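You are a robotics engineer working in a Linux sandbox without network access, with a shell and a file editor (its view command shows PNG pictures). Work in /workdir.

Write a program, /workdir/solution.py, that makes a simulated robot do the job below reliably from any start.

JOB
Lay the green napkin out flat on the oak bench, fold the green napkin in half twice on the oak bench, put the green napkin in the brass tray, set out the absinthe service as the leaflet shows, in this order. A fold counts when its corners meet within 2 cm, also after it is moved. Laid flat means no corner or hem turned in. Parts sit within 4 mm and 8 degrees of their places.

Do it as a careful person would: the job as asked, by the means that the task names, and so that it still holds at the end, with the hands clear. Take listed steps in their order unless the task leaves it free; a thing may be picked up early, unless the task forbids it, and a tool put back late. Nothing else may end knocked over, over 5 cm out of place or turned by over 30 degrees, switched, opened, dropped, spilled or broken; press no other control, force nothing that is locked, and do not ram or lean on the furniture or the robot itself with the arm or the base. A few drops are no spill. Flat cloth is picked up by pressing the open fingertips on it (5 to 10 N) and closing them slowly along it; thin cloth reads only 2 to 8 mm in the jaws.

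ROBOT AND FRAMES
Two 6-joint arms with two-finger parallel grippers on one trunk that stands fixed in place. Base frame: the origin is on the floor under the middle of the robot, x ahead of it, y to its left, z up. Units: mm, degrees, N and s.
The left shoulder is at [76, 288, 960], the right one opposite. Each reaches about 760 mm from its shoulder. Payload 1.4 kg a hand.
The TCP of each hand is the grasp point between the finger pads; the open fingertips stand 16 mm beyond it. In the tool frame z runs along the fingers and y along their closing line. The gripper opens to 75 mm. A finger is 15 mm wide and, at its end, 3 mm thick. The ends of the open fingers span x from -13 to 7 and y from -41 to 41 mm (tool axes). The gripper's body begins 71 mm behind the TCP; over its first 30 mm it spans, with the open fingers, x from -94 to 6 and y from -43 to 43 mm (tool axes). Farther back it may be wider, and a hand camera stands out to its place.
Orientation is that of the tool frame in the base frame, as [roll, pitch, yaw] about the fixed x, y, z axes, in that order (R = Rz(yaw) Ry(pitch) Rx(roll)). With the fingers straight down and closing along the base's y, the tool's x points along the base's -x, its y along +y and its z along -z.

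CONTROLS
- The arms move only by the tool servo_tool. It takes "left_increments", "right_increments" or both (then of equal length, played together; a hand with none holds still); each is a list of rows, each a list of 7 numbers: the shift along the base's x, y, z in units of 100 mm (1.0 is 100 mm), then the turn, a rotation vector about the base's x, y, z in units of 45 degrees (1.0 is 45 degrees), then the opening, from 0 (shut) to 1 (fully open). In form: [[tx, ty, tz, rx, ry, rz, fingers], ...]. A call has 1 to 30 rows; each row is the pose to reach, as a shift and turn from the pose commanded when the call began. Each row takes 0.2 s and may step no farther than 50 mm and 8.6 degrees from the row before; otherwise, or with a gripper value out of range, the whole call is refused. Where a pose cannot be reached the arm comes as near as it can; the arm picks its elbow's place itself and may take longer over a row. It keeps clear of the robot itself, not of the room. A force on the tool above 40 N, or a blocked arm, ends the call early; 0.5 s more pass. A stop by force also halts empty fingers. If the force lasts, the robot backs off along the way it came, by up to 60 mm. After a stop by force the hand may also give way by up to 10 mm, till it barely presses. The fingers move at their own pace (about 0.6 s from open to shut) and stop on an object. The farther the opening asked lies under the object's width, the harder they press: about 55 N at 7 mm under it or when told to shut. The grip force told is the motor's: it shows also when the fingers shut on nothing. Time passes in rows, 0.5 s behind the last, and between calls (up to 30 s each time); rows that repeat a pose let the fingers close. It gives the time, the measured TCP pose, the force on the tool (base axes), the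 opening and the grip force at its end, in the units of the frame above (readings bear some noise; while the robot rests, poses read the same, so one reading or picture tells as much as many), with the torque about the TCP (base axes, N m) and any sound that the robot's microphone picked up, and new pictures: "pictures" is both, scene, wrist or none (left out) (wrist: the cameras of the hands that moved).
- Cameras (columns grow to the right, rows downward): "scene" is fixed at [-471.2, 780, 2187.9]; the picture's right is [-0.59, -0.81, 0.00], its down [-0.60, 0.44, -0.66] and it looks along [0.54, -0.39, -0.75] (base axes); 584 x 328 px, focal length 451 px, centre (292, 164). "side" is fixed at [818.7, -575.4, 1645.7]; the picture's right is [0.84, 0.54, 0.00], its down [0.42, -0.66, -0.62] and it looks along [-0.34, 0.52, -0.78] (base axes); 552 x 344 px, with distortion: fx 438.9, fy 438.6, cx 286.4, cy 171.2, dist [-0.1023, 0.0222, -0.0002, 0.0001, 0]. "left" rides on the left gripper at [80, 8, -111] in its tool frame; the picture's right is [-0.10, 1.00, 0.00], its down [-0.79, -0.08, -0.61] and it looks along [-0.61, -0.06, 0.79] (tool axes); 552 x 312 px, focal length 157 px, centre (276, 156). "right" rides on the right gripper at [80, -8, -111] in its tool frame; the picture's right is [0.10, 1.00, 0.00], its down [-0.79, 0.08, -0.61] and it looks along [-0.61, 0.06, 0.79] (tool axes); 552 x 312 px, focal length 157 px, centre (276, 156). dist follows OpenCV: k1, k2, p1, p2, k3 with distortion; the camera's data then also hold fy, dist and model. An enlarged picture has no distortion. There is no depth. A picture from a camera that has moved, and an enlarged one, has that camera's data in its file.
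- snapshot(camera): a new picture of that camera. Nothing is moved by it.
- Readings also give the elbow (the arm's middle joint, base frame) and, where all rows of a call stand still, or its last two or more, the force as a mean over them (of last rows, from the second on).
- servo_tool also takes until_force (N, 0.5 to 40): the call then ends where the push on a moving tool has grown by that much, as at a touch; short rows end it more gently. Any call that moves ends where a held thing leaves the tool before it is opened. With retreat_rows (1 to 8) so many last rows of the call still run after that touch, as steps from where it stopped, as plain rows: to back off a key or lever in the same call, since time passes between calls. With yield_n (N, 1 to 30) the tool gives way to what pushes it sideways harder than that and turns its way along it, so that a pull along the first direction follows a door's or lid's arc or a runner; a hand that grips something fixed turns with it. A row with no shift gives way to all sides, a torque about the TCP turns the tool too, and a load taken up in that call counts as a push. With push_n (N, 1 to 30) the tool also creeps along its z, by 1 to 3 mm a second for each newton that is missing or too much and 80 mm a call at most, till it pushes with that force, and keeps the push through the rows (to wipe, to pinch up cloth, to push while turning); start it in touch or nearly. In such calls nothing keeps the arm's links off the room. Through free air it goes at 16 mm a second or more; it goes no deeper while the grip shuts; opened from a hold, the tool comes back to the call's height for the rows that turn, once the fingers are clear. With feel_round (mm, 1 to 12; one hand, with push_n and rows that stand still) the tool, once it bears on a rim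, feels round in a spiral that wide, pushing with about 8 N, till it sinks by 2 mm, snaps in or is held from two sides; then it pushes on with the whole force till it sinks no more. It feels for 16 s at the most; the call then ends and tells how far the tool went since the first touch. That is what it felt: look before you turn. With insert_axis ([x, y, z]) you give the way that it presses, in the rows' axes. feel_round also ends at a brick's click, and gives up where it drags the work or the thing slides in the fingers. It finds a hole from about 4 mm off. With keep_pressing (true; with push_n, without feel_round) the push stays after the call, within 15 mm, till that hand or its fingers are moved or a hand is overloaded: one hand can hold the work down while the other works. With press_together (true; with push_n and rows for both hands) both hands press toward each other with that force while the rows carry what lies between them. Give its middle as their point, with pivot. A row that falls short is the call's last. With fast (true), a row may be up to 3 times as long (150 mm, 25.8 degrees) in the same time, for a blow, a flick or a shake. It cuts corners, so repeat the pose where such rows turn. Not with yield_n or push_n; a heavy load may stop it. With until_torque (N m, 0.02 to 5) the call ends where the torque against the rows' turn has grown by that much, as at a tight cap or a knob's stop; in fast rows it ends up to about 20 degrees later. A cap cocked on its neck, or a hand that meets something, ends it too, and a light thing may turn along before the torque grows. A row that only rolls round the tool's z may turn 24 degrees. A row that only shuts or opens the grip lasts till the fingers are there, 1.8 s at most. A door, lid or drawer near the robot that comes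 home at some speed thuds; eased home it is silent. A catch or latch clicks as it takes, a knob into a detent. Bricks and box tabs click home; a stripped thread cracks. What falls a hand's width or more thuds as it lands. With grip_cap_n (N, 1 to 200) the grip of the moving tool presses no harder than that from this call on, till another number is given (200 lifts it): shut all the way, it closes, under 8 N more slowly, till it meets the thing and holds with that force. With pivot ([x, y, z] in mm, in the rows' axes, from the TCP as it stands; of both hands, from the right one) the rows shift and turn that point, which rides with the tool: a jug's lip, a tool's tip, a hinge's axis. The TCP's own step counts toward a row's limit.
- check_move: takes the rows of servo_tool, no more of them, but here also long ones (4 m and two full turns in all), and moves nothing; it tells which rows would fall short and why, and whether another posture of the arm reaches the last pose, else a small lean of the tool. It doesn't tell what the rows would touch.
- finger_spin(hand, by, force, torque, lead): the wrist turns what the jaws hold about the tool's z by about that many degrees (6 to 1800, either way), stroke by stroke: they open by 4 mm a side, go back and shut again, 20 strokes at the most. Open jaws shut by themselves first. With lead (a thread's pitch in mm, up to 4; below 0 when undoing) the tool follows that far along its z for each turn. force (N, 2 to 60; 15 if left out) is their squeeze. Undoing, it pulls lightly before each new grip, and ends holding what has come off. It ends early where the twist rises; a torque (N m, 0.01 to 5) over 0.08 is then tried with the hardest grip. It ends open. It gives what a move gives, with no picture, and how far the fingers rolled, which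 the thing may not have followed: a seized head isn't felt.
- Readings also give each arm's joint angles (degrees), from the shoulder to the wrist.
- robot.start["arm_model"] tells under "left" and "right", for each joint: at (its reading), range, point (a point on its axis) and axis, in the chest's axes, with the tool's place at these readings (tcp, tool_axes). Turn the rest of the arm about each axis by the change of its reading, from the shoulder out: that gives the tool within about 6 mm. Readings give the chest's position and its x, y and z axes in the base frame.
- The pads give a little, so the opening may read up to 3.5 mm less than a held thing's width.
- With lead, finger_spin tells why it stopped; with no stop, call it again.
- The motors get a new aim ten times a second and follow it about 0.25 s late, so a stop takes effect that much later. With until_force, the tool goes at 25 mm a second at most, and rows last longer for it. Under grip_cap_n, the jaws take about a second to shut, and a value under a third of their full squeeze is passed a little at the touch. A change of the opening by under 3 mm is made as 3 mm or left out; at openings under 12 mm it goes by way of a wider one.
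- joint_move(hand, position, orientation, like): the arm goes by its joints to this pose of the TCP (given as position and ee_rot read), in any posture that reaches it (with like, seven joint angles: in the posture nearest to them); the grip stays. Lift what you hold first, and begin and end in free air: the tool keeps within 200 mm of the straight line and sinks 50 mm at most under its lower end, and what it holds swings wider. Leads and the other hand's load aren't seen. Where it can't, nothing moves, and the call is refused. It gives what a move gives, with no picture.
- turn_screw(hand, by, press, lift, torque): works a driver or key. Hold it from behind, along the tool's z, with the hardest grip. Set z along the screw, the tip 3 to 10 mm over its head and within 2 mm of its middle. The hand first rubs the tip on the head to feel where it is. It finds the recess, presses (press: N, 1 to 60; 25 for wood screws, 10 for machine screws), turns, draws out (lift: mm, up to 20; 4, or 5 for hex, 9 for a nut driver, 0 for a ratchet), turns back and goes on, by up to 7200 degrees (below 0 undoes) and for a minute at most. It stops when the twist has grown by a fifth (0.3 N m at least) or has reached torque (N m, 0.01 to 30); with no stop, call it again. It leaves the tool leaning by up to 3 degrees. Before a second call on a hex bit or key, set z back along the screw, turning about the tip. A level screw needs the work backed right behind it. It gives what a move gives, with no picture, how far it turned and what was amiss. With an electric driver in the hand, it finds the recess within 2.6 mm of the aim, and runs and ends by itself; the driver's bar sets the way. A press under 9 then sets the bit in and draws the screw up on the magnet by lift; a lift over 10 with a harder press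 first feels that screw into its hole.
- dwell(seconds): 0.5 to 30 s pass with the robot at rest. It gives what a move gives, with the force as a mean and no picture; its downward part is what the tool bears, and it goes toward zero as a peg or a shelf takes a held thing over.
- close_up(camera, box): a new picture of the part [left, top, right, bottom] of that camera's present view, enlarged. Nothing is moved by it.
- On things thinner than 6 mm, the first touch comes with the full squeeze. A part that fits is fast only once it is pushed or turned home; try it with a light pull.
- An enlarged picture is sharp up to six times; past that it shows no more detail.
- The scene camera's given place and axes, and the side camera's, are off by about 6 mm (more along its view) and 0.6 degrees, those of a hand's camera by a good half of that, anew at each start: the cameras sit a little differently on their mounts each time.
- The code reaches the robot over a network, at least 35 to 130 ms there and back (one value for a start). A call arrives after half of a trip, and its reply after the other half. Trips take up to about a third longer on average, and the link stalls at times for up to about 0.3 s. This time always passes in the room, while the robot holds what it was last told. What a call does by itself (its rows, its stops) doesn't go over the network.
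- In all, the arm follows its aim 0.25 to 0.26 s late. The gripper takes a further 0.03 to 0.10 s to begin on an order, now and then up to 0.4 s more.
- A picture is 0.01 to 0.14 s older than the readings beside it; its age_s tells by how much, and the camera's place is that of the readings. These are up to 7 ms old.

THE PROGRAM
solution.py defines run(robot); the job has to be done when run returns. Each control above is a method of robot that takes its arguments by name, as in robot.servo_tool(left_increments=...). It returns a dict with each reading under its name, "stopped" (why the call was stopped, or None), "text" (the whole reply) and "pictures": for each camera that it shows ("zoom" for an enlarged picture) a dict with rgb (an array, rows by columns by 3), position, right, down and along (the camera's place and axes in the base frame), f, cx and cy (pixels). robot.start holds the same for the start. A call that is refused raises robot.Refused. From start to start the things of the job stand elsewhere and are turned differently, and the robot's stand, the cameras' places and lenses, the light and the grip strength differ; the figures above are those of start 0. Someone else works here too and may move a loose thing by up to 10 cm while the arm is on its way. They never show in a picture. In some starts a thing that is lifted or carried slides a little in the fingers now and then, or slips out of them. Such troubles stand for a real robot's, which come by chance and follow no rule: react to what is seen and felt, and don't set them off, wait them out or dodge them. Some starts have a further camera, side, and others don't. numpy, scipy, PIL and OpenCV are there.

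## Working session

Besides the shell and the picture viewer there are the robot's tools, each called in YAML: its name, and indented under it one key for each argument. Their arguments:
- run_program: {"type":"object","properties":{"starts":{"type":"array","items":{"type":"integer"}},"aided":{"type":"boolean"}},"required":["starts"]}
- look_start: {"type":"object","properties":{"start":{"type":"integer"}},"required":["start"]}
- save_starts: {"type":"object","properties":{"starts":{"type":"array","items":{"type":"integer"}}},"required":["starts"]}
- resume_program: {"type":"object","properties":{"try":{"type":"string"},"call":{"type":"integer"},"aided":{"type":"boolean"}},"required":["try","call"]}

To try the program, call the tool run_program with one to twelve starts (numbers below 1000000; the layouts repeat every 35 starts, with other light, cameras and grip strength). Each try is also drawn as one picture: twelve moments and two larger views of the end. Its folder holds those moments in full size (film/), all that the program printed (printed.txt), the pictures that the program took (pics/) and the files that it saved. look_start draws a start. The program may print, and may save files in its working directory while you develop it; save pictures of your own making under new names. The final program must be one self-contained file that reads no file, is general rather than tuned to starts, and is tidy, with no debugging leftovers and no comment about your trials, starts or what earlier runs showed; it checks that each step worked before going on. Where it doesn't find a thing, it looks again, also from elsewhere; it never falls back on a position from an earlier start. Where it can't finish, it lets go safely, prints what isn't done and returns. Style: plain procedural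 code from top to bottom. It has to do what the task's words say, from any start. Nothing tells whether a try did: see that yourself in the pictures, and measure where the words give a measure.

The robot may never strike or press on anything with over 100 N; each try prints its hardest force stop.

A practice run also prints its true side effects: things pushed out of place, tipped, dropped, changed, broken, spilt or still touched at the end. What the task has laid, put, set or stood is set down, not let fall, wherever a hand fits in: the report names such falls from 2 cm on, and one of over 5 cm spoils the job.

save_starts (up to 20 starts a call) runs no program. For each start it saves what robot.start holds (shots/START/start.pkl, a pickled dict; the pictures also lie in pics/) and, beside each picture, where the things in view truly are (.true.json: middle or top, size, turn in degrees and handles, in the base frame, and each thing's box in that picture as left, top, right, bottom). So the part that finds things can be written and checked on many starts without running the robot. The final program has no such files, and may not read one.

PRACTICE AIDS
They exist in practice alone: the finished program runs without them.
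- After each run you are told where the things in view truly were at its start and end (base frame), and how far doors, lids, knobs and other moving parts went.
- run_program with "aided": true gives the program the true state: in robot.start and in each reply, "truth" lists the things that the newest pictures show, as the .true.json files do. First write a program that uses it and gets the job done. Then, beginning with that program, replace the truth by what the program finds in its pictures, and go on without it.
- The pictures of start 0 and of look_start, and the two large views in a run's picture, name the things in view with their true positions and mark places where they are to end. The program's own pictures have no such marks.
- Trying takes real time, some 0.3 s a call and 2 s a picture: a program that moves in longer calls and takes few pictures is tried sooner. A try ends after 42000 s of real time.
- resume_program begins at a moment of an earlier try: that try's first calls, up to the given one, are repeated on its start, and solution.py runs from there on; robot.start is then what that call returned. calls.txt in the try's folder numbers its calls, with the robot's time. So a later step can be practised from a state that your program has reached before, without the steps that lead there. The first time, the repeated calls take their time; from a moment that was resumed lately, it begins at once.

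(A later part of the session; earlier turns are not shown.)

```bash
cd /workdir/dev; sed -n 420,600p src/30_cloth*; cat m_p1.py; cat m_c1.py; cat m_all.py
```

```text
    nap(f'taut {apart:.0f}')  #dev
    if not all(map(holds, SIDE)):
        return False
    near = max(JOB["front"] + 80, 255)
    carry([pair(near + way, z, apart) for way, z in ((0, 1080), (10, 1035), (140, 970), (295, 790))], 25)
    set_fingers("left", 60)
    raise_by(["left"], 90)
    spy('triangle', (420, JOB['lane'], 760), 290); mark('triangle')  #dev
    layers, corner = take_trailing("left", trailing_corner("left", (near + 70, JOB["lane"] - 50), 150, 180,
                                                           lambda tip: tip[0] < near + 200 and 170 < length(tip - fingertips("right")) < 350))
    if layers > 1:
        take_corners({"left": dict(corner, tip=corner["tip"] + 50 * along(corner["inward"]))})
    return all(map(holds, SIDE))


def flat_pairs(shape):
    """Neighbouring corners for the two hands, each pair with the side to which the cloth lies from them and with its fault."""
    corners, pairs = [corner for corner in flat_corners(shape) if corner["fault"] < 6.5], []
    if area(shape[0]) > 0.78 * NAPKIN ** 2:
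        corners += [end for end in napkin_ends(shape) if end["sharp"] or length(bounding_corners(shape) - end["tip"]).min() < 50]
    for left, right in ((left, right) for left in corners for right in corners):
        hem = left["tip"] - right["tip"]
        back = np.sign(along(left["inward"])[0])
        if (280 < length(hem) < NAPKIN + 15 and abs(heading(hem) - 90) < 40 and abs(wrap(left["inward"] - heading(hem) + 180 - 45 * back)) < 30
                and abs(wrap(right["inward"] - heading(hem) + 45 * back)) < 30):
            cost = corner_grips({"left": left, "right": right}, 90 - 45 * back)[1]
            pairs += [({"left": left, "right": right}, back, max(left["fault"], right["fault"]) + cost / 25)] if cost < 150 else []
    return pairs


def dragging(hand, spots):
    """The easiest tool axes for the shut fingertips on and over these spots of the bench, and their cost."""
    out = heading(spots[0] - SHOULDER[hand])
    options = [(pointing(out + spin, lean, out + aside), lean / 2 + abs(spin) / 20)
               for spin in range(-105, 106, 35) for lean in (0, 12, 22, 32, 40, 46) for aside in (0, -35, 35)[:1 + lean]]
    costs = [cost + max(strain(hand, touching(spot, axes, 0) + up * Z, axes, alone=True) for spot in spots for up in (0, 50)) for axes, cost in options]
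    return options[np.argmin(costs)][0], min(costs)


def press_on(spots, ways, backs):
    """Comes down from behind these spots of the napkin and presses the shut fingers on them, ready to go their ways. Tells whether the arms can."""
    found = {hand: dragging(hand, [spots[hand], spots[hand] + backs[hand], spots[hand] + ways[hand]]) for hand in SIDE}
    axes = {hand: axes for hand, (axes, _) in found.items()}
    log('   stroke', *[f"{found[h][1]:.0f} {ways[h][:2].round()} " + desc(h, at_height(spots[h], 751), axes[h]) for h in axes])  #dev
    places = {hand: touching(spots[hand], axes[hand], 0) for hand in SIDE}
    if max(cost for _, cost in found.values()) > 90 or clearance({hand: (places[hand] + backs[hand], axes[hand]) for hand in SIDE}) < 0:
        return False
    travel({hand: (places[hand] + backs[hand] + 60 * Z, axes[hand]) for hand in SIDE}, grip=0)
    glide({hand: (places[hand] + backs[hand] + 12 * Z, axes[hand]) for hand in SIDE}, free=False)
    glide({hand: (places[hand] + 5 * Z, axes[hand]) for hand in SIDE}, 10, free=False)
    raise_by(SIDE, -5, push=-3 * Z, free=False)
    return True


def likely_tip(corner):
    """Where a corner's tip would lie if the cloth were flat, as a guess between its being turned under and its being pleated."""
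    return corner["tip"] - corner["missing"] / 2 * along(corner["inward"])


def stroke(corners, goals):
    """Draws two opposite corners or hems of the napkin to their goals, and no farther apart: a hard pull would raise a ridge.

    Tells whether the arms could get at them.
    """
    ways = {hand: (goals[hand] - likely_tip(corners[hand])) * [1, 1, 0] for hand in SIDE}
    backs = {hand: 25 * along(corner["inward"]) for hand, corner in corners.items()}
    if not any(press_on({hand: inside(corner, depth) for hand, corner in corners.items()}, ways, backs) for depth in (20, 45, 70)):
        return False
    way = unit(goals["left"] - goals["right"])
    wanted = length(tool("left")[0] + ways["left"] - tool("right")[0] - ways["right"])
    shift(ways, 7, free=False)
    lack = np.inf
    while 2 < wanted - span() < 0.45 * lack:
        lack = min(wanted - span(), 25)
        shift({hand: side * lack / 2 * way for hand, side in SIDE.items()}, 4, free=False)
        log('   pulled', round(lack), round(wanted - span()))  #dev
    ease_off(SIDE, 50)
    return True


def square_for(tips, middle):
    """Where the napkin's four corners are to be: as near to these tips as can be with its middle about there."""
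    bearings = np.array([-135, -45, 45, 135])
    spin = np.clip(np.mean(wrap(heading((tips - tips.mean(0)).T) - bearings)), -3, 3)
    return np.clip(tips.mean(0), middle - (0, 8, 0), middle + (18, 12, 0)) + NAPKIN / 2 ** 0.5 * along(bearings + spin)


def smooth_out(shape, middle):
    """Draws the ridges out of the open napkin and the napkin to about this middle, by its diagonals and its hems. Returns its outline.

    A diagonal is drawn only once if one of its corners is turned in; such a corner looks blunt, or the pull on it narrows the napkin.
    """
    done, spoilt = [], set()
    for count, least in enumerate((0.66, 0.72, 0.76, 0.84, 0.92, 0.96, 0.96)):
        ends = napkin_ends(shape)
        tips = np.array([likely_tip(end) for end in ends])
        goals = square_for(tips, middle)
        lacks = {pair: NAPKIN * 2 ** 0.5 - length(tips[pair[0]] - tips[pair[1]]) for pair in DIAGONALS}
        log('   lacks', np.round(list(lacks.values())), [int(e['sharp']) for e in ends], [int(e['missing']) for e in ends], length(goals - tips).round())  #dev
        if area(shape[0]) < least * NAPKIN ** 2 or lies_flat(shape) and max(lacks.values()) < 4 + count and length(goals - tips).max() < 20:
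            break
        spoilt |= {pair for pair in done[-1:] if done.count(pair) > 1 and lacks.get(pair, 0) > 12 and sum(lacks.values()) > 50}
        whole = [pair for pair in DIAGONALS if pair not in spoilt and all(ends[k]["sharp"] for k in pair)]
        wanting = [pair for pair in DIAGONALS if len(whole) == 2 or lacks[pair] > 12 and pair not in (done[-1:] if pair in whole else done)]
        wanting.sort(key=lambda pair: (pair not in whole, 4 * done[-2:].count(pair) ** 2 - lacks[pair] - length(goals - tips)[list(pair)].max() / 4))
        options = [(pair, {hand: ends[k] for hand, k in zip(SIDE, pair)}, dict(zip(SIDE, goals[list(pair)]))) for pair in wanting]
        hems = dict(zip(SIDE, dents(shape, tips)[2::-2]))
        if len(whole) == 2 and len(done) % 3 == 2 and max(hem["fault"] for hem in hems.values()) >= BLUNT:
            options.insert(0, (None, hems, {hand: hem["tip"] - hem["fault"] * along(hem["inward"]) for hand, hem in hems.items()}))
        for pair, corners, places in options:
            if stroke(corners, places):
                break
        else:
            break
        corners_(spy('stroked', (420, JOB['lane'], 760), 290)); say(JOB['robot'].truth['green napkin']['lies_open'], end=' ')  #dev
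        shape, done = find_napkin(middle, 210), done + [pair]
    return shape


def untuck(hand, corner):
    """Pinches the top layer inside the crease of a corner that is turned under and carries it inward, till the fold behind it pushes the corner open.

    Returns the corner as it is then to be stroked, with the fingers on its crease, and how much farther its tip lies.
    """
    inward, tail = along(corner["inward"]), corner["missing"] + 21
    stand_back(other_hand(hand))
    if not take_corners({hand: dict(corner, tip=corner["tip"] - 5 * inward)}, -SIDE[hand] * corner["inward"]):
        return corner, 0
    low = ARM[hand]["aim"][0] - 32 * Z
    path = (0, max(0.85 * tail, 32)), (0.4 * tail, 0.55 * tail), (tail, 0.4 * tail), (2 * tail + 10, 8), (1.8 * tail, 6)
    move(hand, *(low + way * inward + height * Z for way, height in path), step=10, free=False)
    set_fingers(hand, 20)
    raise_by([hand], 50, free=False)
    spy('opened', at_height(fingertips(hand), 740), 120); say('untuck', hand[0], int(corner['missing']), end=' ')  #dev
    return dict(corner, tip=at_height(fingertips(hand), BENCH) - 39 * inward, missing=0), tail - 39


def open_corners(shape, middle):
    """Smooths the nearly open napkin out and opens those of its corners that are turned under. Returns its outline."""
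    opened = []
    while True:
        shape = smooth_out(shape, middle)
        ends = napkin_ends(shape)
        tucked = [k for k, end in enumerate(ends) if 0 < end["missing"] < 90 and opened.count(k) < 2]
        if not tucked or len(opened) > 3 or area(shape[0]) < 0.8 * NAPKIN ** 2:
            return shape
        k = min(tucked, key=opened.count)
        pair, goals = DIAGONALS[k % 2], square_for(np.array([likely_tip(end) for end in ends]), middle)
        JOB['shape'] = shape; mark('tucked')  #dev
        ends[k], beyond = untuck("left" if k > 1 else "right", ends[k])
        goals[k] += beyond * along(ends[k]["inward"])
        stroke({hand: ends[j] for hand, j in zip(SIDE, pair)}, dict(zip(SIDE, goals[list(pair)])))
        corners_(spy('untucked', (420, JOB['lane'], 760), 290))  #dev
        shape, opened = find_napkin(middle, 210), opened + [k]


def spread_napkin(shape, first=None):
    """Lays the napkin of this outline out flat in the lane, by the corner `first` if one is given. Returns its outline then."""
    middle, used = np.array([max(JOB["front"] + 215, 430), JOB["lane"], BENCH]), []
    for side in (60, 90, 40, 110, 60, 90, 40, 110, None):
        shape = open_corners(shape, middle)
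        if lies_flat(shape):
            return shape
        if time.time() - T0 > JOB['limit']: side = None  #dev
        if side is None:
            raise Unfinished("the napkin does not lie flat")
        corners, back, _ = min(flat_pairs(shape), key=lambda option: option[2] + 3 * used.count(option[1]), default=(None, 1, 0))
        if area(shape[0]) < 0.56 * NAPKIN ** 2 and (first or len(used) > 1):
            corners, back = None, 1
        used = used + [back] if corners else [1]
        log('== pass', side, 'pair' if corners else 'heap', back, _)  #dev
        if take_corners(corners, 90 - 45 * back) if corners else take_first_corner(shape, side, first) and take_second_corner():
            lay_out(back)
        else:
            put_down()
        t = spy('free', (420, JOB['lane'], 760), 290); corners_(t); mark('free'); say('pair' if corners else 'heap', back, JOB['robot'].truth['green napkin']['lies_open'], end=' ')  #dev
        shape, first = find_napkin(middle, 220), None
def main(robot):
    v = variant(); restore(robot, v.get('run', '102_start417'), v.get('n', 306)); JOB['jaws'] = True; lead = dict(zip(SIDE, v['aim']))
    corners = four_corners(JOB['shape']); inside = 16; W = v.get('w', 50)
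    spots = crease_ends(corners, inside); across = unit(spots["left"] - spots["right"]); ahead = np.cross(across, Z)
    axes = {hand: min((turn(v.get('cant', 0) * across) @ pointing(heading(across), lean) for lean in range(-30, 31, 6)),
                      key=lambda axes: strain(hand, at_height(spot + 8 * SIDE[hand] * across, BENCH + 12), axes, alone=True) + 100 * (1 + axes[2, 2])) for hand, spot in spots.items()}
    travel({hand: (at_height(spots[hand], BENCH + 85), axes[hand]) for hand in SIDE}, grip=W)
    for hand, side in SIDE.items():
        far, near, edge = hem_distances(hand, spots[hand], across)
        spots[hand] = spots[hand] + (far - near - lead[hand]) / 2 * ahead + (edge - inside) * side * across
    def both(tag):
        say(tag, [f"{a - b:.0f}/{a + b:.0f}" for a, b, _ in (hem_distances(h, fingertips(h), across) for h in SIDE)], end=' '); jaws(['left'], tag)
    astray = list(SIDE)
    for last in (False, False, True):
        set_down({hand: (touching(spots[hand], axes[hand], W), axes[hand]) for hand in astray}, v.get('f', 4), 2.5)
        errors = {hand: off_middle(hand, across) - lead[hand] / 2 for hand in astray}
        astray = [hand for hand, error in errors.items() if abs(error) > 2]
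        if last or not astray: break
        spots.update({hand: fingertips(hand) + errors[hand] * ahead for hand in astray})
        ease_off(astray, 12)
    both('set')
    work_fingers({hand: 0 * Z for hand in SIDE}, 15); both('ruck')
    if v.get('low'):
        raise_by(SIDE, 1, push=-v['low'] * Z, free=False); set_fingers(list(SIDE), 0, grip_cap_n=6)
    grip_ruck(SIDE); both('grip')
    raise_by(SIDE, 15, free=False); both('tent')
def main(robot):
    wake(robot); JOB['side'] = 'side' in robot.start['pictures']; JOB['fixed'] = robot.log[0][3]; JOB['limit'] = 2300; JOB.update(variant())
    get_bearings(); mark('cal'); clear_bench(); make_room(); mark('parked'); JOB['jaws'] = True
    try:
        shape = spread_napkin(find_napkin(JOB['heap'], 160)); JOB['shape'] = shape; mark('flat'); say('FLAT', end='; '); JOB['jaws'] = False
        shape = fold_twice(shape); is_quarter(shape); JOB['shape'] = shape; mark('folded')
        if time.time() - T0 < 2000:
            JOB['limit'] = 2700
            shape = spread_napkin(shape, napkin_ends(shape)[1] if area(shape[0]) < 0.56 * NAPKIN ** 2 else None); JOB['shape'] = shape; mark('flat'); say('FLAT', end='; ')
            if time.time() - T0 < 2900: is_quarter(fold_twice(shape))
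    except Unfinished as e: say('NOT', e)
def main(robot):
    wake(robot); JOB['side'] = 'side' in robot.start['pictures']; JOB['fixed'] = robot.log[0][3]; JOB['limit'] = 2400; JOB['jaws'] = True
    get_bearings(); mark('cal')
    for step in (clear_bench, stow_napkin, return_tray, set_out_service):
        try: step()
        except (Unfinished, robot.Refused) as e: say('NOT', step.__name__, e, end='; ')
        except Exception: log(traceback.format_exc()); say(traceback.format_exc()[-200:])
        withdraw(); mark(step.__name__)
        if step is return_tray: say('HOME', spread(spy('home', JOB['home'][0], 180)), end='; ')
    spy_('end', JOB['things']['plank'][0], 200); log('FINAL', *[n[:4] + true_miss(n) for n in SEATS]); say('seated', len(JOB['seated']))
```

```bash
cd /workdir/dev; cat src/25_see_cloth.py; cat src/60_run.py; cat devlog.py; cat mk.sh fin.sh sub.py
```

```text
# ---------------------------------------------------------------- seeing cloth

NAPKIN = 375.0
BLUNT = 10.0
UNSEEN = 40.0


def shows_cloth(view, points):
    return sample(tones(blur(view["rgb"], 0.7))[..., 1], project(view, points), -1) > JOB["bench"][view["hand"]][1] + 0.33


def signed_distance(mask):
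    inside, outside = (cv2.distanceTransform(part.astype(np.uint8), cv2.DIST_L2, 5) for part in (mask, ~mask))
    return np.where(mask, inside - 0.5, 0.5 - outside)


def outline(views, low=(150, -260), high=(800, 700)):
    """The napkin's outline on the bench, a point to a millimetre, counter-clockwise, and how far the views disagree there.

    Where an edge lies flat they agree, but for one from which a fold hides it; where it is not seen twice it counts as UNSEEN.
    """
    grid = level_grid(low, high, 1.0, BENCH + 1)
    green = np.array([ndimage.binary_fill_holes(shows_cloth(view, grid)) for view in views])
    visible = np.array([seen(view, grid) for view in views])
    mask = ndimage.binary_opening((green | ~visible).all(0) & visible.any(0), iterations=2)
    contours, _ = cv2.findContours(mask.astype(np.uint8), cv2.RETR_EXTERNAL, cv2.CHAIN_APPROX_NONE)
    if not contours or max(map(cv2.contourArea, contours)) < 1500:
        return None
    cells = max(contours, key=cv2.contourArea)[:, 0, ::-1]
    cells = cells[::-1] if cv2.contourArea(cells.astype(np.int32), True) < 0 else cells
    points = ndimage.gaussian_filter1d(grid[tuple(cells.T)], 1.5, axis=0, mode="wrap")
    beyond = np.array([signed_distance(g | ~v)[tuple(cells.T)] for g, v in zip(green, visible)])
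    counts = np.array([signed_distance(v)[tuple(cells.T)] for v in visible]) > beyond + 2
    ranked = np.sort(np.where(counts, np.minimum(beyond, 30), 0), 0)
    gaps = np.select([counts.sum(0) > 2, counts.sum(0) > 1], [np.minimum(ranked[-1], 2 * ranked[-2] + 5), ranked[-1]], UNSEEN)
    outward = np.cross(unit(np.roll(points, -5, 0) - np.roll(points, 5, 0)), Z)
    points += outward * ndimage.gaussian_filter1d(np.minimum(ranked.sum(0) / np.maximum(counts.sum(0), 1), 2.5), 4, mode="wrap")[:, None]
    way = np.r_[0, np.cumsum(length(np.diff(points, axis=0)))]
    table = np.stack([np.interp(np.arange(way[-1]), way, column) for column in np.c_[points, gaps].T], 1)
    return table[:, :3], table[:, 3]


def area(points):
    return cv2.contourArea(points[:, :2].astype(np.float32))


def fit_line(points):
    """The middle of these points, their direction from first to last, and how far they stray from that line."""
    middle = points.mean(0)
    way = np.linalg.svd(points - middle, full_matrices=False)[2][0]
    return middle, way * np.sign(way @ (points[-1] - points[0])), np.cross(way, points - middle)[:, 2].std()


def crossing(one, other):
    (a, u), (b, v) = one[:2], other[:2]
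    return a + u * np.cross(b - a, v)[2] / np.cross(u, v)[2]


def farthest(points, way):
    """The tip of an outline towards this heading, with what its rounding has taken off."""
    return points[np.argmax(points @ along(way))] + 2 * along(way)


def flat_corners(shape):
    """The right-angled corners of an outline, the flattest first.

    Each has its tip, the heading of its bisector, a fault that is small for a true corner, whether its tip is whole,
    and by how much a pinch is to be turned from the bisector, away from a hem that soon runs into a fold.
    """
    points, gaps = shape
    count = len(points)
    before, after = unit(points - np.roll(points, 25, 0)), unit(np.roll(points, -25, 0) - points)
    bend = np.degrees(np.arctan2(np.cross(before, after)[:, 2], (before * after).sum(1)))
    corners = []
    for k in np.nonzero((bend > 45) & (bend == ndimage.maximum_filter1d(bend, 51, mode="wrap")))[0]:
        sides = [(k + way * np.arange(min(300, count // 2))) % count for way in (1, -1)]
        lines = [fit_line(points[side[10:60]]) for side in sides]
        angle = np.degrees(np.arccos(lines[0][1] @ lines[1][1]))
        if not 50 < angle < 130:
            continue
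        tip = crossing(*lines)
        runs = [np.argmax(np.r_[(abs(np.cross(line[1], points[side] - line[0])[:, 2]) > 4 + 0.08 * np.arange(len(side)))[20:] | (gaps[side] > 12)[20:], True]) + 20
                for side, line in zip(sides, lines)]
        raised = [np.median(gaps[side[:60]]) for side in sides]
        fault = abs(angle - 90) / 8 + max(raised) / 2.5 + (lines[0][2] + lines[1][2]) / 2 + length(points[k] - tip) / 8 + max(0, 80 - min(runs)) / 20
        inward, sharp = heading(lines[0][1] + lines[1][1]), abs(angle - 90) < 25 and length(points - tip).min() < 11
        corners.append(dict(tip=farthest(points[length(points - tip) < 30], inward + 180) if sharp else tip, inward=inward, fault=fault, sharp=sharp,
                            askew=np.clip(runs[0] - runs[1], -36, 36) * (min(runs) < 100)))
    return sorted(corners, key=lambda corner: corner["fault"])


def corner_at(shape, point):
    """The flat corner at this point of an outline, or else the blunt end that stands for it."""
    near = shape[0][length(shape[0] - point) < 110]
    inward = heading(near.mean(0) - point)
    blunt = dict(tip=point + 8 * along(inward), inward=inward, fault=BLUNT, sharp=False, askew=0)
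    return next((corner for corner in flat_corners(shape) if (corner["sharp"] or corner["fault"] < BLUNT) and length(corner["tip"] - point) < 30), blunt)


def bounding_corners(shape):
    """The corners of the least rectangle round an outline, counter-clockwise."""
    box = cv2.boxPoints(cv2.minAreaRect(shape[0][:, :2].astype(np.float32)))
    return np.array([at_height(point, BENCH + 1) for point in (box if cv2.contourArea(box, True) > 0 else box[::-1])])


def four_corners(shape):
    """The corners of an outline that is nearly a rectangle, counter-clockwise."""
    tips = [corner["tip"] for corner in flat_corners(shape)]
    return np.array([min([tip for tip in tips if length(tip - corner) < 35] or [corner], key=lambda tip: length(tip - corner))
                     for corner in bounding_corners(shape)])


def edge_distance(view, point, way, asides, near, far):
    """How far from a point the cloth's straight edge lies that way, judged on lines so far to its left; NaN if it is not seen."""
    steps = np.arange(near, far, 0.5)
    points = at_height(point, BENCH + 1) + np.asarray(asides)[:, None, None] * np.cross(Z, way) + steps[:, None] * way
    green, visible = shows_cloth(view, points), seen(view, points)
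    edges = ndimage.binary_erosion(visible, np.ones((1, 9)))[:, 1:] & green[:, :-1] & ~ndimage.binary_closing(green, np.ones((1, 7)))[:, 1:]
    found = edges.any(1)
    if found.sum() < 4:
        return np.nan
    return theilslopes(steps[edges.argmax(1)][found], np.asarray(asides)[found], method="joint")[1]


# ---------------------------------------------------------------- the job

def get_bearings():
    """Calibrates the arms and notes where the things on the bench are."""
    views = calibrate()
    learn_bench(views)
    for v, w in zip(views, VIEWS): w['play'] = v['play']  #dev
    heap, own = outline(views, high=(800, 500)), [view for view in views if view["hand"] == "right"]
    JOB.update(front=front_edge(views), others=pale_posts(views), things={}, seated=[], blocked=[], tray=find_tray(views)[:2],
               heap=heap[0].mean(0) if heap else at_height(SHOULDER["left"] + 350 * X, BENCH))
    note("board", find_board(own)[0])
    stand_back("left")
    take_stock(own)


def make_room():
    """Chooses the lane in which the napkin is handled and slides the tray out of it."""
    JOB["lane"] = max(JOB["things"]["board"][0][1] + 373, JOB["things"]["plank"][0][1] + 355)
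    stand_back(*SIDE)
    JOB["home"] = JOB["tray"] = see_tray(JOB["tray"][0])
    slide_tray(parking_place(*JOB["home"]))


def stow_napkin():
    make_room()
    mark('parked')  #dev
    put_in_tray(fold_napkin(JOB["heap"]))


def return_tray():
    if "home" in JOB:
        JOB["tray"] = see_tray(JOB["tray"][0])
        slide_tray(JOB["home"][0])


def set_out_service():
    for name in SEATS:
        set_out(name)


def withdraw():
    """Lowers whatever is still held till it is borne, lets go of it and takes the hands out of the way."""
    for hand, arm in ARM.items():
        if arm["opening"] > 0.5 and JOB["reply"][hand + "_gripper_force"] > 6:
            raise_by([hand], min(-1, BENCH + 30 - arm["aim"][0][2]), 10, free=False, until_force=12)
            set_fingers(hand, min(FULL_OPENING, arm["opening"] + 20))
        raise_by([hand], max(1, HIGH - arm["aim"][0][2]), grip_cap_n=200)
    stand_back(*SIDE)


def attempt(step, what):
    """Takes a step of the job and says so if it fails. Tells whether it is done."""
    try:
        step()
        return True
    except (Unfinished, JOB["robot"].Refused) as trouble:
        print(f"Not done: {what} ({trouble}).")
        return False


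def run(robot):
    wake(robot)
    if not attempt(get_bearings, "the whole job"):
        return
    for step, what in ((clear_bench, "clearing the bench"), (stow_napkin, "spreading, folding and putting away the napkin"),
                       (return_tray, "sliding the tray back"), (set_out_service, "setting out the service")):
        attempt(step, what)
        attempt(withdraw, "taking the hands out of the way")
import pickle, time, traceback
say = print
def log(*a):
    with open('dev.txt', 'a') as f: say(*a, file=f)
print = log
class Logged:
    """dev only: records every call"""
    def __init__(self, robot):
        self._r = robot; self.start = robot.start; self.Refused = robot.Refused; self.log = [('start', {}, {k: v for k, v in robot.start.items() if k != 'pictures'}, {c: {a: b for a, b in p.items() if a != 'rgb'} for c, p in robot.start['pictures'].items()})]
        self.truth = {t['name']: t for t in robot.start.get('truth', [])}
        self.n = 0
    def __getattr__(self, name):
        def call(**kw):
            t = time.time(); r = getattr(self._r, name)(**kw); r['real'] = (t - T0, time.time() - t)
            self.n += 1
            self.truth.update({t['name']: t for t in r.get('truth', [])})
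            if name != 'check_move' and (r.get('stopped') or 'out of reach' in r.get('text', '')):
                print('!! call', self.n, r.get('stopped'), [x for x in r['text'].split('\n') if 'out of reach' in x])
            self.log.append((name, kw, {k: v for k, v in r.items() if k != 'pictures'}, {c: {a: b for a, b in p.items() if a != 'rgb'} for c, p in r.get('pictures', {}).items()}))
            self.log[-1][2]['orders'] = {h: (a['order'], a['push'], a['aim']) for h, a in ARM.items()}
            return r
        return call
VIEWS = []
_view_of = view_of
def view_of(hand, picture):
    v = _view_of(hand, picture); v['n'] = JOB['robot'].n; v['way'] = ARM[hand]['way']
    VIEWS.append({**{k: x for k, x in v.items() if k != 'rgb'}, 'raw': {a: b for a, b in picture.items() if a != 'rgb'}})
    return v
STATES = {}; T0 = time.time()
def mark(tag):
    import copy
    STATES[JOB['robot'].n] = (tag, copy.deepcopy(ARM), copy.deepcopy({k: v for k, v in JOB.items() if k not in ('robot', 'reply')}))
    print(f"== mark {tag} call {JOB['robot'].n} t={JOB['reply'].get('t')} real {time.time() - T0:.0f}")
def restore(robot, run, n):
    import glob
    d = pickle.load(open(glob.glob(f'/workdir/runs/{run}')[0] + '/log.pkl', 'rb'))
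    tag, arm, job = d['states'][n]
    ARM.update(arm); JOB.update(job); JOB['robot'] = robot; JOB['reply'] = d['reply'][n] if n in d.get('reply', {}) else robot.start; robot.n = n
    JOB.setdefault('bench', {h: np.array([4.9, -0.27, -0.33]) for h in SIDE})
    for a in ARM.values(): a.setdefault('lens', (156.8, np.array([552, 312])))
def dump():
    pickle.dump(dict(log=JOB['robot'].log, views=VIEWS, arm=ARM, states=STATES), open('log.pkl', 'wb'))
def show(hand, tag=''):
    p, R = tool(hand); a = ARM[hand]; r = JOB['reply']
    print(f"{tag} #{JOB['robot'].n} t={r['t']} {hand} p={p.round(1)} miss={(p - a['aim'][0]).round(1)} r={length(turn_of(R @ a['aim'][1].T)):.1f} F={r[hand + '_force']} open={r[hand + '_opening']} gf={r[hand + '_gripper_force']}")
def nap(tag='', cam='side'):
    cam = cam if cam in JOB['robot'].start.get('pictures', {cam: 0}) or JOB.get('side') else 'scene'
    JOB['robot'].snapshot(camera=cam); t = JOB['robot'].truth['green napkin']
    print(tag, f"#{JOB['robot'].n}", np.array(t['own_corners']).astype(int).tolist(), t['lies_open'], t['top_z'])
    return np.array(t['own_corners'])
np.set_printoptions(precision=2, suppress=True, linewidth=160)
def run(robot):
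    robot = Logged(robot); JOB['robot'] = robot
    try:
        main(robot)
    except Exception:
        log(traceback.format_exc()); say(traceback.format_exc()[-300:])
    finally:
        dump()
def desc(h, p, R): return f"{h} lean {np.degrees(np.arccos(min(1, -R[2,2]))):.0f} body->{heading(-R[:,2]):.0f} cam->{heading(R[:,0]):.0f} q={joints(h,p,R).round()}"
POSTS0 = [(250, -170, 32, 834), (414, -181, 30, 856), (400, -279, 18, 824)] + [(519 + (y + 259) * -.01, y + 9, 45, 790) for y in (-185, -235, -285, -335)]

_outline = outline
def outline(views, *a, **k):
    sh = _outline(views, *a, **k); low, high, cell = (170, JOB.get('lane', 125) - 300), (720, JOB.get('lane', 125) + 280), 1.5
    g = level_grid(low, high, cell, BENCH + 1)
    im = sum(np.clip(sample(v['rgb'], project(v, g)) * 1.2, 0, 255) * seen(v, g)[..., None] for v in views) / np.maximum(sum(seen(v, g) * 1. for v in views), 1)[..., None]
    im = im.astype(np.uint8)[::-1, ::-1].copy(); px = lambda p: (int((high[1] - p[1]) / cell), int((high[0] - p[0]) / cell)); tag = f"#{JOB['robot'].n}"
    if sh is not None:
        for p, gp in zip(*sh): cv2.circle(im, px(p), 0, (0, 0, 255) if gp < 3 else (0, 255, 255) if gp < 6 else (255, 255, 0) if gp < 12 else (255, 0, 0), -1)
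        for c in flat_corners(sh):
            cv2.line(im, px(c['tip']), px(c['tip'] + 30 * along(c['inward'])), (255, 255, 255), 1); cv2.putText(im, f"{c['fault']:.1f}", px(c['tip']), 0, .45, (255, 255, 255), 1)
        tag += f' area {area(sh[0]) / 370 ** 2:.2f}'
    t = JOB['robot'].truth.get('green napkin')
    if t:
        for k, c in enumerate(t['own_corners']): cv2.circle(im, px(mine(c) if JOB.get('mine') else c), 3, (255, 0, 255), 1); cv2.putText(im, f"{k}:{c[2] - 736:.0f}", np.add(px(c), (5, 14)), 0, .4, (255, 0, 255), 1)
    cv2.putText(im, tag, (3, 14), 0, .45, (255, 255, 0), 1); cv2.imwrite(f"o{JOB['robot'].n:04d}.png", im[..., ::-1])
    return sh
def variant():
    """dev only: pops the next variant from a queue file"""
    import fcntl
    with open('/workdir/dev/queue.txt', 'r+') as f:
        fcntl.flock(f, fcntl.LOCK_EX); lines = f.read().strip().split('\n'); f.seek(0); f.truncate(); f.write('\n'.join(lines[1:]))
    print('VARIANT', lines[0], time.strftime('%H:%M:%S')); return eval('dict(' + lines[0] + ')')
def spread(t): return f"{cdist(t, t).max():.0f}/{cdist(t[:, :2], t[:, :2]).max():.0f}"
def truth_posts():
    T = JOB['robot'].truth; posts = []
    for name, t in T.items():
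        if 'foot_top_z' not in t or name in ('absinthe board',): continue
        c, (a, b), top = np.array(t['centre']), t['size'][:2], t['foot_top_z'][1]
        if t.get('tilt', 0) > 45 and name != 'carafe stopper': posts.append((c[0], c[1], max(t['size']) / 2 + 8, top))
        elif max(a, b) < 70: posts.append((c[0], c[1], max(a, b) / 2 + 5, top))
        elif name == 'walnut serving plank': posts += [(*(c + k * along(t['yaw']))[:2], 45, 790) for k in (-75, -25, 25, 75)]
        elif name != 'brass tray': posts += [(*(c + i * a / 2 * along(t['yaw']) + j * b / 2 * along(t['yaw'] + 90))[:2], 15, top) for i in np.linspace(-1, 1, 7) for j in np.linspace(-1, 1, 7) if max(abs(i), abs(j)) == 1]
    return posts
def hems(tag):
    t = nap(tag); log('   hems', length(t - fingertips('left')).round(), spread(t)); return t
FIXED = {'side': ([818.7, -575.4, 1645.7], [[0.84, 0.54, 0], [0.42, -0.66, -0.62], [-0.34, 0.52, -0.78]], 432, (286, 171)), 'scene': ([-471.2, 780, 2187.9], [[-0.59, -0.81, 0], [-0.60, 0.44, -0.66], [0.54, -0.39, -0.75]], 451, (292, 164))}
def spy(tag, centre=(400, 125, 760), half=250):
    """dev only: enlarged picture of a fixed camera, saved as s####.png"""
    cam = 'side' if JOB.get('side') else 'scene'; c = JOB.get('fixed', {}).get(cam)
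    p, R, f, m = (c['position'], [c['right'], c['down'], c['along']], c['f'], (c['cx'], c['cy'])) if c else FIXED[cam]
    l = np.array(R) @ (np.array(centre, float) - p); u = np.array(m) + f * l[:2] / l[2]; h = f * half / l[2] * np.array([1, .62])
    im = JOB['robot'].close_up(camera=cam, box=[*(np.clip(u, h + 1, [551, 327] - h) - h).tolist(), *(np.clip(u, h + 1, [551, 327] - h) + h).tolist()])['pictures']['zoom']['rgb']
    im = np.clip(255 * (im / 255.) ** 0.6, 0, 255).astype(np.uint8); cv2.putText(im, f"{JOB['robot'].n} {tag}", (3, 22), 0, .8, (255, 255, 0), 2); cv2.imwrite(f"s{JOB['robot'].n:04d}.png", im[..., ::-1])
    t = JOB['robot'].truth.get('green napkin')
    if t: log(tag, f"#{JOB['robot'].n}", np.array(t['own_corners']).astype(int).tolist(), t['lies_open'], t['top_z']); return np.array(t['own_corners'])
_restore = restore
def restore(robot, run, n):
    _restore(robot, run, n)
    if 'fixed' not in JOB: JOB['fixed'] = pickle.load(open(f'/workdir/runs/{run}/log.pkl', 'rb'))['log'][0][3]
_view_of2 = view_of
def view_of(hand, picture):
    v = _view_of2(hand, picture)
    if JOB.get('keep'): cv2.imwrite(f'v{len(VIEWS) - 1:04d}.png', v['rgb'][..., ::-1])
    return v
def layers():
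    JOB['keep'] = True; k = len(VIEWS); c = np.array([485, JOB['lane'] - 165, BENCH])
    inspect('left', square_round(c, 55), 1, 15, 260)
    for v in VIEWS[k:]: v['part'] = 'layers'; v['corners'] = JOB['robot'].truth['green napkin']['own_corners']
    JOB['keep'] = False
NAMES = {'board': 'absinthe board', 'plank': 'walnut serving plank', 'glass': 'reservoir glass', 'carafe': 'small carafe', 'miniature': 'absinthe miniature', 'bowl': 'dripper bowl', 'cube': 'absinthe sugar cube', 'stopper': 'carafe stopper', 'stirrer': 'stirrer'}
def off(n, p):
    t = JOB['robot'].truth.get(NAMES.get(n))
    if not t: return f"@{p[0].round().astype(int)} t{tilt_of(p):.0f}"
    return f"{(p[0] + p[1][:, 2] * (22.5 if n == 'plank' else extent(n)[1] / 2) - t['centre']).round(1)} t{tilt_of(p):.0f}/{t['tilt']}"
SK = [0]
def sketch(views, poses):
    for v in views:
        im = (255 * (v['rgb'] / 255.) ** .7).astype(np.uint8)
        for (n, pose), col in zip(poses.items(), ((0, 0, 255), (255, 0, 255))):
            p = pose[0] + contour(PARTS[n], (v['place'] - pose[0]) @ pose[1])[0] @ pose[1].T
            for q in project(v, p[seen(v, p)]): cv2.circle(im, tuple(np.clip(q * 16, -9999, 99999).round().astype(int)), 12, col, -1, cv2.LINE_AA, 4)
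        cv2.putText(im, f"{SK[0]} #{v.get('n')}", (3, 18), 0, .6, (255, 255, 0), 2); cv2.imwrite(f"k{SK[0]:03d}.jpg", im[..., ::-1]); SK[0] += 1
        for w in VIEWS:
            if w['n'] == v.get('n'): w['poses'] = poses; w['other'] = v['other']; w['truth'] = {k: JOB['robot'].truth.get(m) for k, m in NAMES.items()}
def true_miss(name):
    T = JOB['robot'].truth
    if NAMES[name] not in T: return ''
    t = T[NAMES[name]]; b = SEATS[name][0]; u = T[NAMES['plank' if b == 'socket' else b]]
    seat = at_height(u['centre'], u['foot_top_z'][0]) + turn(u['yaw'] * Z) @ (np.array(SEATS[name][1]) + np.array([98, 0, 16]) * (b == 'socket'))
    return f"{(at_height(t['centre'], t['foot_top_z'][0]) - seat).round().astype(int)}t{t['tilt']}" + (f"y{wrap(t['yaw'] - T[NAMES['plank']]['yaw'], 90):.0f}" if name == 'cube' else '')
def peek(name, tag, snap=True):
    if snap and JOB['robot'].truth: spy_(f'{name} {tag}', seat_of(name)[0] + 25 * Z, 90)
    log('   TRUE', name, tag, true_miss(name))
def spy_(tag, c, half):
    t = JOB['robot'].truth; global log; keep, log = log, lambda *a: None; spy(tag, c, half); log = keep
def mine(p):
    p = np.array(p, float); return p + np.radians(1.5) * np.cross(Z, p - [150, -70, 0])
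def corners_(c):
    print('   sides', length(c - np.roll(c, 1, 0)).round(), 'diag', length(c[:2] - c[2:]).round(), 'h', c[:, 2] - 736)
def jaws(hands, tag):
    for h in hands:
        if not JOB.get('jaws'): return
        im = look(h, box_round([fingertips(h)], 42))['rgb']; im = (255 * (im / 255.) ** .7).astype(np.uint8)
        cv2.putText(im, f"{JOB['robot'].n} {h[0]} {tag} F{JOB['reply'][h + '_force'][2]}", (3, 26), 0, .9, (255, 255, 0), 2); cv2.imwrite(f"j{JOB['robot'].n:04d}.jpg", im[..., ::-1])
#!/bin/bash
# dev build: src/*.py + devlog.py + main(robot) from stdin -> solution.py ; also lib.py for offline use
cd /workdir/dev; cat src/*.py | grep -v '#dev$' > lib.py; cat src/*.py devlog.py - > /workdir/solution.py; python3 -m py_compile /workdir/solution.py lib.py
python3 chk.py ../solution.py
grep -o '^def [a-z_]*' /workdir/solution.py | sort | uniq -d | grep -v -E ' (view_of|outline|restore|run)$'
#!/bin/bash
# final build
cd /workdir/dev; cat src/*.py | grep -v '#dev$' | python3 -c "
import sys,re
t=sys.stdin.read()
t=re.sub(r'\n+(# -{20})', r'\n\n\n\1', t); t=re.sub(r'\n{4,}', '\n\n\n', t)
sys.stdout.write(t.strip()+'\n')" > /workdir/solution.py; python3 -m py_compile /workdir/solution.py; python3 chk.py ../solution.py; wc /workdir/solution.py
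def sub(f,a,b,n=1):
    f='/workdir/dev/'+('src/' if f[0].isdigit() else '')+f+('' if f.endswith('.py') else '.py'); s=open(f).read(); assert a in s,(f,a); open(f,'w').write(s.replace(a,b) if n==0 else s.replace(a,b,n))
def fun(f,name,new):
    """replace a top-level function"""
    import re
    f='/workdir/dev/'+('src/' if f[0].isdigit() else '')+f+('' if f.endswith('.py') else '.py'); s=open(f).read(); m=re.search(r'^def '+name+r'\(.*?(?=\n\n\n|\n*\Z)',s,re.S|re.M); assert m,name
    open(f,'w').write(s[:m.start()]+new.strip('\n')+s[m.end():] if new else s[:m.start()]+s[m.end():].lstrip('\n'))
```

```bash
cd /workdir/dev; sed -n 95,309p src/10_arm.py; cat t_roll.py; cat t_tow.py
```

```text
    return np.c_[places - place, turn_of(all_axes @ axes.T)].T / 0.01


def read_joints(hand, reply):
    """The motors' angles, from their own readings and the reading of the tool's pose together."""
    q = np.delete(reply[hand + "_joint angles"], 2)
    (place, axes), (read_place, read_axes) = forward(hand, q), read_pose(hand, reply)
    noise = np.array([0.12] * 3 + [0.04] * 3)
    table = slopes(hand, q) / noise[:, None]
    return q + np.linalg.solve(table.T @ table + np.eye(6) / 0.035 ** 2, table.T @ (np.r_[read_place - place, turn_of(read_axes @ axes.T)] / noise))


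def take_readings(reply):
    JOB["reply"] = reply
    for hand, arm in ARM.items():
        q = read_joints(hand, reply)
        step = q - arm["motors"]
        arm["way"] = np.clip(arm["way"] + np.where(abs(step) > 0.06, step, 0) / 0.16, -1, 1)
        arm["motors"], arm["opening"] = q, reply[hand + "_opening"]
    return reply


def wake(robot):
    """Sets up what is known of the arms before they have moved."""
    JOB.clear()
    JOB["robot"] = robot
    for hand in SIDE:
        model, camera = robot.start["arm_model"][hand], robot.start["pictures"][hand]
        axes = turn(turn_of(np.array(model["tool_axes"]).T))
        place = np.array(model["tcp"]) + robot.start["chest position"]
        q = read_joints(hand, robot.start)
        ARM[hand] = dict(motors=q, order=q, way=np.zeros(6), offset=np.zeros(6), aim=(place, axes), push=np.zeros(3), friction=np.ones((2, 6)), unsure=False,
                         grip=robot.start[hand + "_opening"], inner=-SIDE[hand], askew=0, cant=0, lens=(camera["f"], np.array(camera["rgb"].shape[1::-1])),
                         mount_error=np.zeros(6), mount=(axes.T @ (camera["position"] - place), axes.T @ camera_axes(camera)))
    take_readings(robot.start)


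def true_joints(hand):
    arm = ARM[hand]
    return arm["motors"] + arm["offset"] + slack(hand, arm["motors"], arm["way"])


def tool(hand):
    """Where the tool truly is."""
    return forward(hand, true_joints(hand))


def send(orders, grips, rest=3, **options):
    """Plays joint orders with their openings, for one hand or both, and rests so many rows. Returns the last reply."""
    robot, count = JOB["robot"], max(len(order) for order in orders.values()) + rest
    orders = {hand: np.array([ARM[hand]["order"], *order] + [order[-1]] * (count - len(order))) for hand, order in orders.items()}
    grips = {hand: np.array([ARM[hand]["grip"], *grip] + [grip[-1]] * (count - len(grip))) for hand, grip in grips.items()}
    parts = np.ones(count)
    limit = 2.9 if options.get("fast") else 0.96
    for hand, order in orders.items():
        places, axes = forward(hand, order)
        parts = np.max([parts, length(np.diff(places, axis=0)) / 50 / limit,
                        length(turn_of(axes[1:] @ axes[:-1].transpose(0, 2, 1))) / 8.6 / limit], axis=0)
    times = np.concatenate([k + np.arange(1, n + 1) / n for k, n in enumerate(np.ceil(parts).astype(int))])
    for first in range(0, len(times), 30):
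        rows = {}
        for hand, arm in ((hand, ARM[hand]) for hand in orders):
            table = np.c_[orders[hand], grips[hand]]
            table = np.stack([np.interp(times[first:first + 30], np.arange(count + 1), column) for column in table.T], 1)
            (place, axes), (places, all_axes) = forward(hand, arm["order"]), forward(hand, table[:, :6])
            rows[hand + "_increments"] = np.c_[(places - place) / 100, turn_of(all_axes @ axes.T) / 45,
                                               np.clip(table[:, 6] / FULL_OPENING, 0, 1)].tolist()
            arm["order"], arm["grip"] = table[-1, :6], table[-1, 6]
        reply = take_readings(robot.servo_tool(**rows, **options))
        if reply["stopped"] or "out of reach" in reply["text"]:
            for hand, arm in ((hand, ARM[hand]) for hand in orders):
                lead = 0 if reply["stopped"] else np.clip(9 * arm["way"], *friction(hand, arm["motors"]))
                arm.update(order=arm["motors"] + lead, aim=tool(hand), push=np.zeros(3), unsure=True)
            reply["stopped"] = reply["stopped"] or "out of reach"
            break
    return reply


def renew_order(hand):
    """After a stop it is only roughly known what the arm was last told; this tells it its pose anew."""
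    place, axes = forward(hand, ARM[hand]["order"])
    try:
        take_readings(JOB["robot"].joint_move(hand=hand, position=place.tolist(), like=JOB["reply"][hand + "_joint angles"],
                                              orientation=Rotation.from_matrix(axes).as_euler("xyz", degrees=True).tolist()))
        ARM[hand]["unsure"] = bool(JOB["reply"]["stopped"])
        log('   renewed', hand, lead_of(hand))  #dev
    except JOB["robot"].Refused as e:  #dev
        log('   renew refused', e)  #dev
    except JOB["robot"].Refused:
        pass


def lead_of(hand):
    """By how much each motor's order lies ahead of it against the friction."""
    arm = ARM[hand]
    return arm["order"] - arm["motors"] - push_on_joints(hand, arm["motors"]) / STIFFNESS


def orders_for(hand, path, push=None):
    """The motor orders that take the links along a path of true joint angles, leading the friction.

    The force that the tool exerts changes evenly to `push` on the way.
    """
    arm = ARM[hand]
    last, lead, way = true_joints(hand), lead_of(hand), arm["way"]
    orders = []
    for q, arm["push"] in zip(path, np.linspace(arm["push"], arm["push"] if push is None else push, len(path) + 1)[1:]):
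        moves = abs(q - last) > 0.07
        way = np.where(moves, np.sign(q - last), way)
        lead = np.clip(np.where(moves, 9 * way, lead), *friction(hand, q))
        last = np.where(moves, q, last)
        order = q - arm["offset"] - slack(hand, q, way) + lead + push_on_joints(hand, q) / STIFFNESS
        orders.append(np.clip(order, RANGE[:, 0] - [0, 0, 4, 0, 0, 0], RANGE[:, 1] - 1))
    return orders


def line(start, end, step, count=None):
    """Poses along a straight line, the start left out."""
    spin = turn_of(end[1] @ start[1].T)
    count = count or max(1, int(np.ceil(max(length(end[0] - start[0]) / step, length(spin) / min(7.0, step / 3)))))
    return [(start[0] + (end[0] - start[0]) * k, turn(spin * k) @ start[1]) for k in np.arange(1, count + 1) / count]


def drive(paths, grip=None, push=None, free=True, **options):
    """Takes each hand through its true joint angles, one set a row, easing into the last.

    A move that ends in free air tells how much friction the joints have.
    """
    starts = {hand: true_joints(hand) for hand in paths}
    paths = {hand: np.array([starts[hand], *path]) for hand, path in paths.items()}
    paths = {hand: [*path[1:-1], *(path[-1] - np.outer([0.45, 0.15, 0], path[-1] - path[-2]))] for hand, path in paths.items()}
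    reply = send({hand: orders_for(hand, path, push) for hand, path in paths.items()},
                 {hand: [ARM[hand]["grip"] if grip is None else grip] * len(path) for hand, path in paths.items()}, **options)
    for hand, path in paths.items():
        travel = path[-1] - [starts[hand], *path][-5:][0]
        if free and not reply["stopped"] and ARM[hand]["unsure"]:
            if tool(hand)[0][2] > BENCH + 50:
                renew_order(hand)
        elif free and not reply["stopped"]:
            share = np.where([travel < -0.7, travel > 0.7], np.clip(lead_of(hand) / friction(hand, path[-1]), 0.6, 1.5), 1)
            ARM[hand]["friction"] = np.clip(ARM[hand]["friction"] * share ** 0.4, 0.45, 1.9)
    return reply


def follow(paths, grip=None, **options):
    """Takes each hand through its list of true tool poses, one a row."""
    for hand, path in paths.items():
        ARM[hand]["aim"] = path[-1]
    return drive({hand: [joints(hand, *pose) for pose in path] for hand, path in paths.items()}, grip, **options)


def move(hand, *stops, step=35, grip=None, **options):
    """Straight lines through stops, each a place or a (place, axes) pair."""
    path = [ARM[hand]["aim"]]
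    for stop in stops:
        path += line(path[-1], stop if isinstance(stop, tuple) else (np.asarray(stop, float), path[-1][1]), step)
    return follow({hand: path[1:]}, grip, **options)


def settle(hand, margin=1.0, tries=4):
    """Brings the joints that stuck short of the aim up to it anew, from above. Returns the miss."""
    goal = joints(hand, *ARM[hand]["aim"])
    for _ in range(tries):
        q = true_joints(hand)
        effect = slopes(hand, q) * (goal - q) * np.array([1, 1, 1, 1.2, 1.2, 1.2])[:, None]
        if length(effect.sum(1)) < margin:
            break
        stuck = length(effect.T) > min(0.45 * margin, 0.9 * length(effect.T).max())
        end = np.where(stuck, goal, q)
        back = end - stuck * np.where([0, 1, 1, 1, 0, 0], [0, 1, 1, -1, 0, 0], np.sign(goal - q))
        drive({hand: [back, back, back, (back + end) / 2, end]})
    return length(tool(hand)[0] - ARM[hand]["aim"][0])


def set_fingers(hands, opening, rows=1, **options):
    """Opens or shuts the fingers over so many rows while the arms keep their orders."""
    hands = [hands] if isinstance(hands, str) else hands
    return send({hand: [ARM[hand]["order"]] * rows for hand in hands},
                {hand: list(np.linspace(ARM[hand]["grip"], opening, rows + 1)[1:]) for hand in hands}, **options)


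# Balls, each a middle in the tool's axes and a radius, that cover the hand but for its fingertips.
HAND_BALLS = np.array([[-44, 0, -235, 84], [-44, 0, -166, 62], [-44, 0, -112, 42], [30, 0, -135, 22], [85, 0, -118, 30]]
                      + [[x, y, z, radius] for y in (-30, 30) for x, z, radius in ((-78, -87, 22), (-44, -87, 24), (-10, -87, 22), (-55, -55, 18),
                                                                                  (-20, -50, 24), (-12, -20, 18))], float)


def balls(hand, place, axes):
    """Balls that cover the hand, the forearm and the upper arm near the elbow."""
    q = joints(hand, place, axes)
    upper, fore, _ = link_angles(q)
    out = along(-SIDE[hand] * q[0])
    upper_arm = SHOULDER[hand] + 20 * out + np.outer([0.5, 0.75, 1], UPPER_ARM * (np.sin(upper) * out + np.cos(upper) * Z))
    forearm = upper_arm[-1] + np.outer([0.25, 0.5, 0.75, 1], FOREARM * (np.sin(fore) * out + np.cos(fore) * Z))
    return np.r_[np.c_[place + HAND_BALLS[:, :3] @ axes.T, HAND_BALLS[:, 3]], np.c_[np.r_[upper_arm, forearm], np.full(7, 60)]]


def room_between(one, other):
    """The room between the balls of two arms, for one posture of each or many. The robot gives its elbows a wider berth."""
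    one, other = one[..., None, :], other[..., None, :, :]
    berth = 30 * (np.arange(other.shape[-2]) == len(HAND_BALLS) + 2)
    return (length(one[..., :3] - other[..., :3]) - one[..., 3] - other[..., 3] - np.maximum(berth[:, None], berth)).min((-2, -1))


def clearance(poses, posts=None, berth=83):
    """The least room that the arms have, from each other, the trunk, the bench and these posts (x, y, radius, top)."""
    parts = [balls(hand, *pose) for hand, pose in poses.items()]
    every = np.concatenate(parts)
    posts = JOB.get("posts", []) if posts is None else posts
    room = min((length(np.maximum(every[:, [0, 2]] - TRUNK + (25, 37), 0)) - berth).min(), (every[:, 2] - every[:, 3]).min() - BENCH)
    if len(posts):
        posts = np.array(posts)
        gaps = np.maximum([cdist(every[:, :2], posts[:, :2]) - posts[:, 2], every[:, 2:3] - posts[:, 3]], 0)
        room = min(room, (np.hypot(*gaps) - every[:, 3:]).min())
    return min(room, room_between(*parts)) if len(parts) == 2 else room
import sys,glob,pickle,re,os,numpy as np
from lib import *
for d in sorted(sum((glob.glob(f'/workdir/runs/{a}_*') for a in sys.argv[1:]),[])):
    T=open(d+'/dev.txt').read().split('\n'); L=pickle.load(open(d+'/log.pkl','rb')); s=''; ARM.update(L['arm'])
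    for i,l in enumerate(T):
        if 'mark strip' in l: A=L['states'][int(re.search(r'call (\d+)',l)[1])][1]; mid=(A['left']['aim'][0]+A['right']['aim'][0])/2; s+='\n  ' if s else ''
        if l.startswith('   tips'):
            u,w=(np.array([*map(float,x.split()),0]) for x in re.findall(r'\[([^\]]*)\]',l)); r=unit(((u+w)/2-mid)*[1,1,0]); s+=f" seen {(u-w)@np.cross(Z,r):.0f},{(u-w)@r:.0f}"
        if re.match(r'(quarter|rolling) #',l):
            n=int(re.search(r'#(\d+)',l)[1]); c=np.array(eval(l[l.index('[['):l.index(']]')+2]),float)
            if l[0]=='r': top=np.argsort(-c[:,0]-c[:,1])[:2]; bot=[k for k in range(4) if k not in top]
            r=unit((c.mean(0)-mid)*[1,1,0]); e=c[top].mean(0)-c[bot].mean(0)
            s+=f" true {e@np.cross(Z,r):.0f},{e@r:.0f} b{heading(c[bot].mean(0)-mid):.1f}"
        if re.match(r'roll(ed)? #',l):
            p=np.array([*map(float,re.search(r'p=\[([^\]]*)\]',l)[1].split())]); s+=f" h{heading(p-mid):.1f},{length((p-mid)[:2]):.0f},{p[2]-751:.0f} |"
    if s: print(d[-3:],s)
import sys,glob,pickle,re,numpy as np
from lib import *
for d in sorted(sum((glob.glob(f'/workdir/runs/{a}_*') for a in sys.argv[1:]),[])):
    if not os.path.exists(d+'/log.pkl') if (os:=__import__('os')) else 0: continue
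    T=open(d+'/dev.txt').read().split('\n'); L=pickle.load(open(d+'/log.pkl','rb')); s=''
    for i,l in enumerate(T):
        if re.match(r'(quarter|tray|rolling) #',l):
            n=int(re.search(r'#(\d+)',l)[1]); c=np.array(eval(l[l.index('[['):l.index(']]')+2]),float)
            m=[t for t in L['log'][n][2].get('truth',[]) if t['name']=='green napkin']
            if l[0]=='r': top=np.argsort(-c[:,0]-c[:,1])[:2]; bot=[k for k in range(4) if k not in top]; continue
            if not m or 'top' not in dir(): continue
            r=unit((c.mean(0)-m[0]['centre'])*[1,1,0]); e=c[top].mean(0)-c[bot].mean(0)
            s+=f" {l[0]}: short {e@np.cross(Z,r):.0f} out {e@r:.0f} max {cdist(c,c).max():.0f};"
        if 'mark took' in l: n=int(re.search(r'call (\d+)',l)[1]); s+=f" took {L['states'][n][1]['left']['opening']}/{L['states'][n][1]['left'].get('thickness')}"
        if 'in tray?' in l: s+=' ['+l.split()[-1]+']'
    if s: print(d[-12:-9],d[-3:],s)
```

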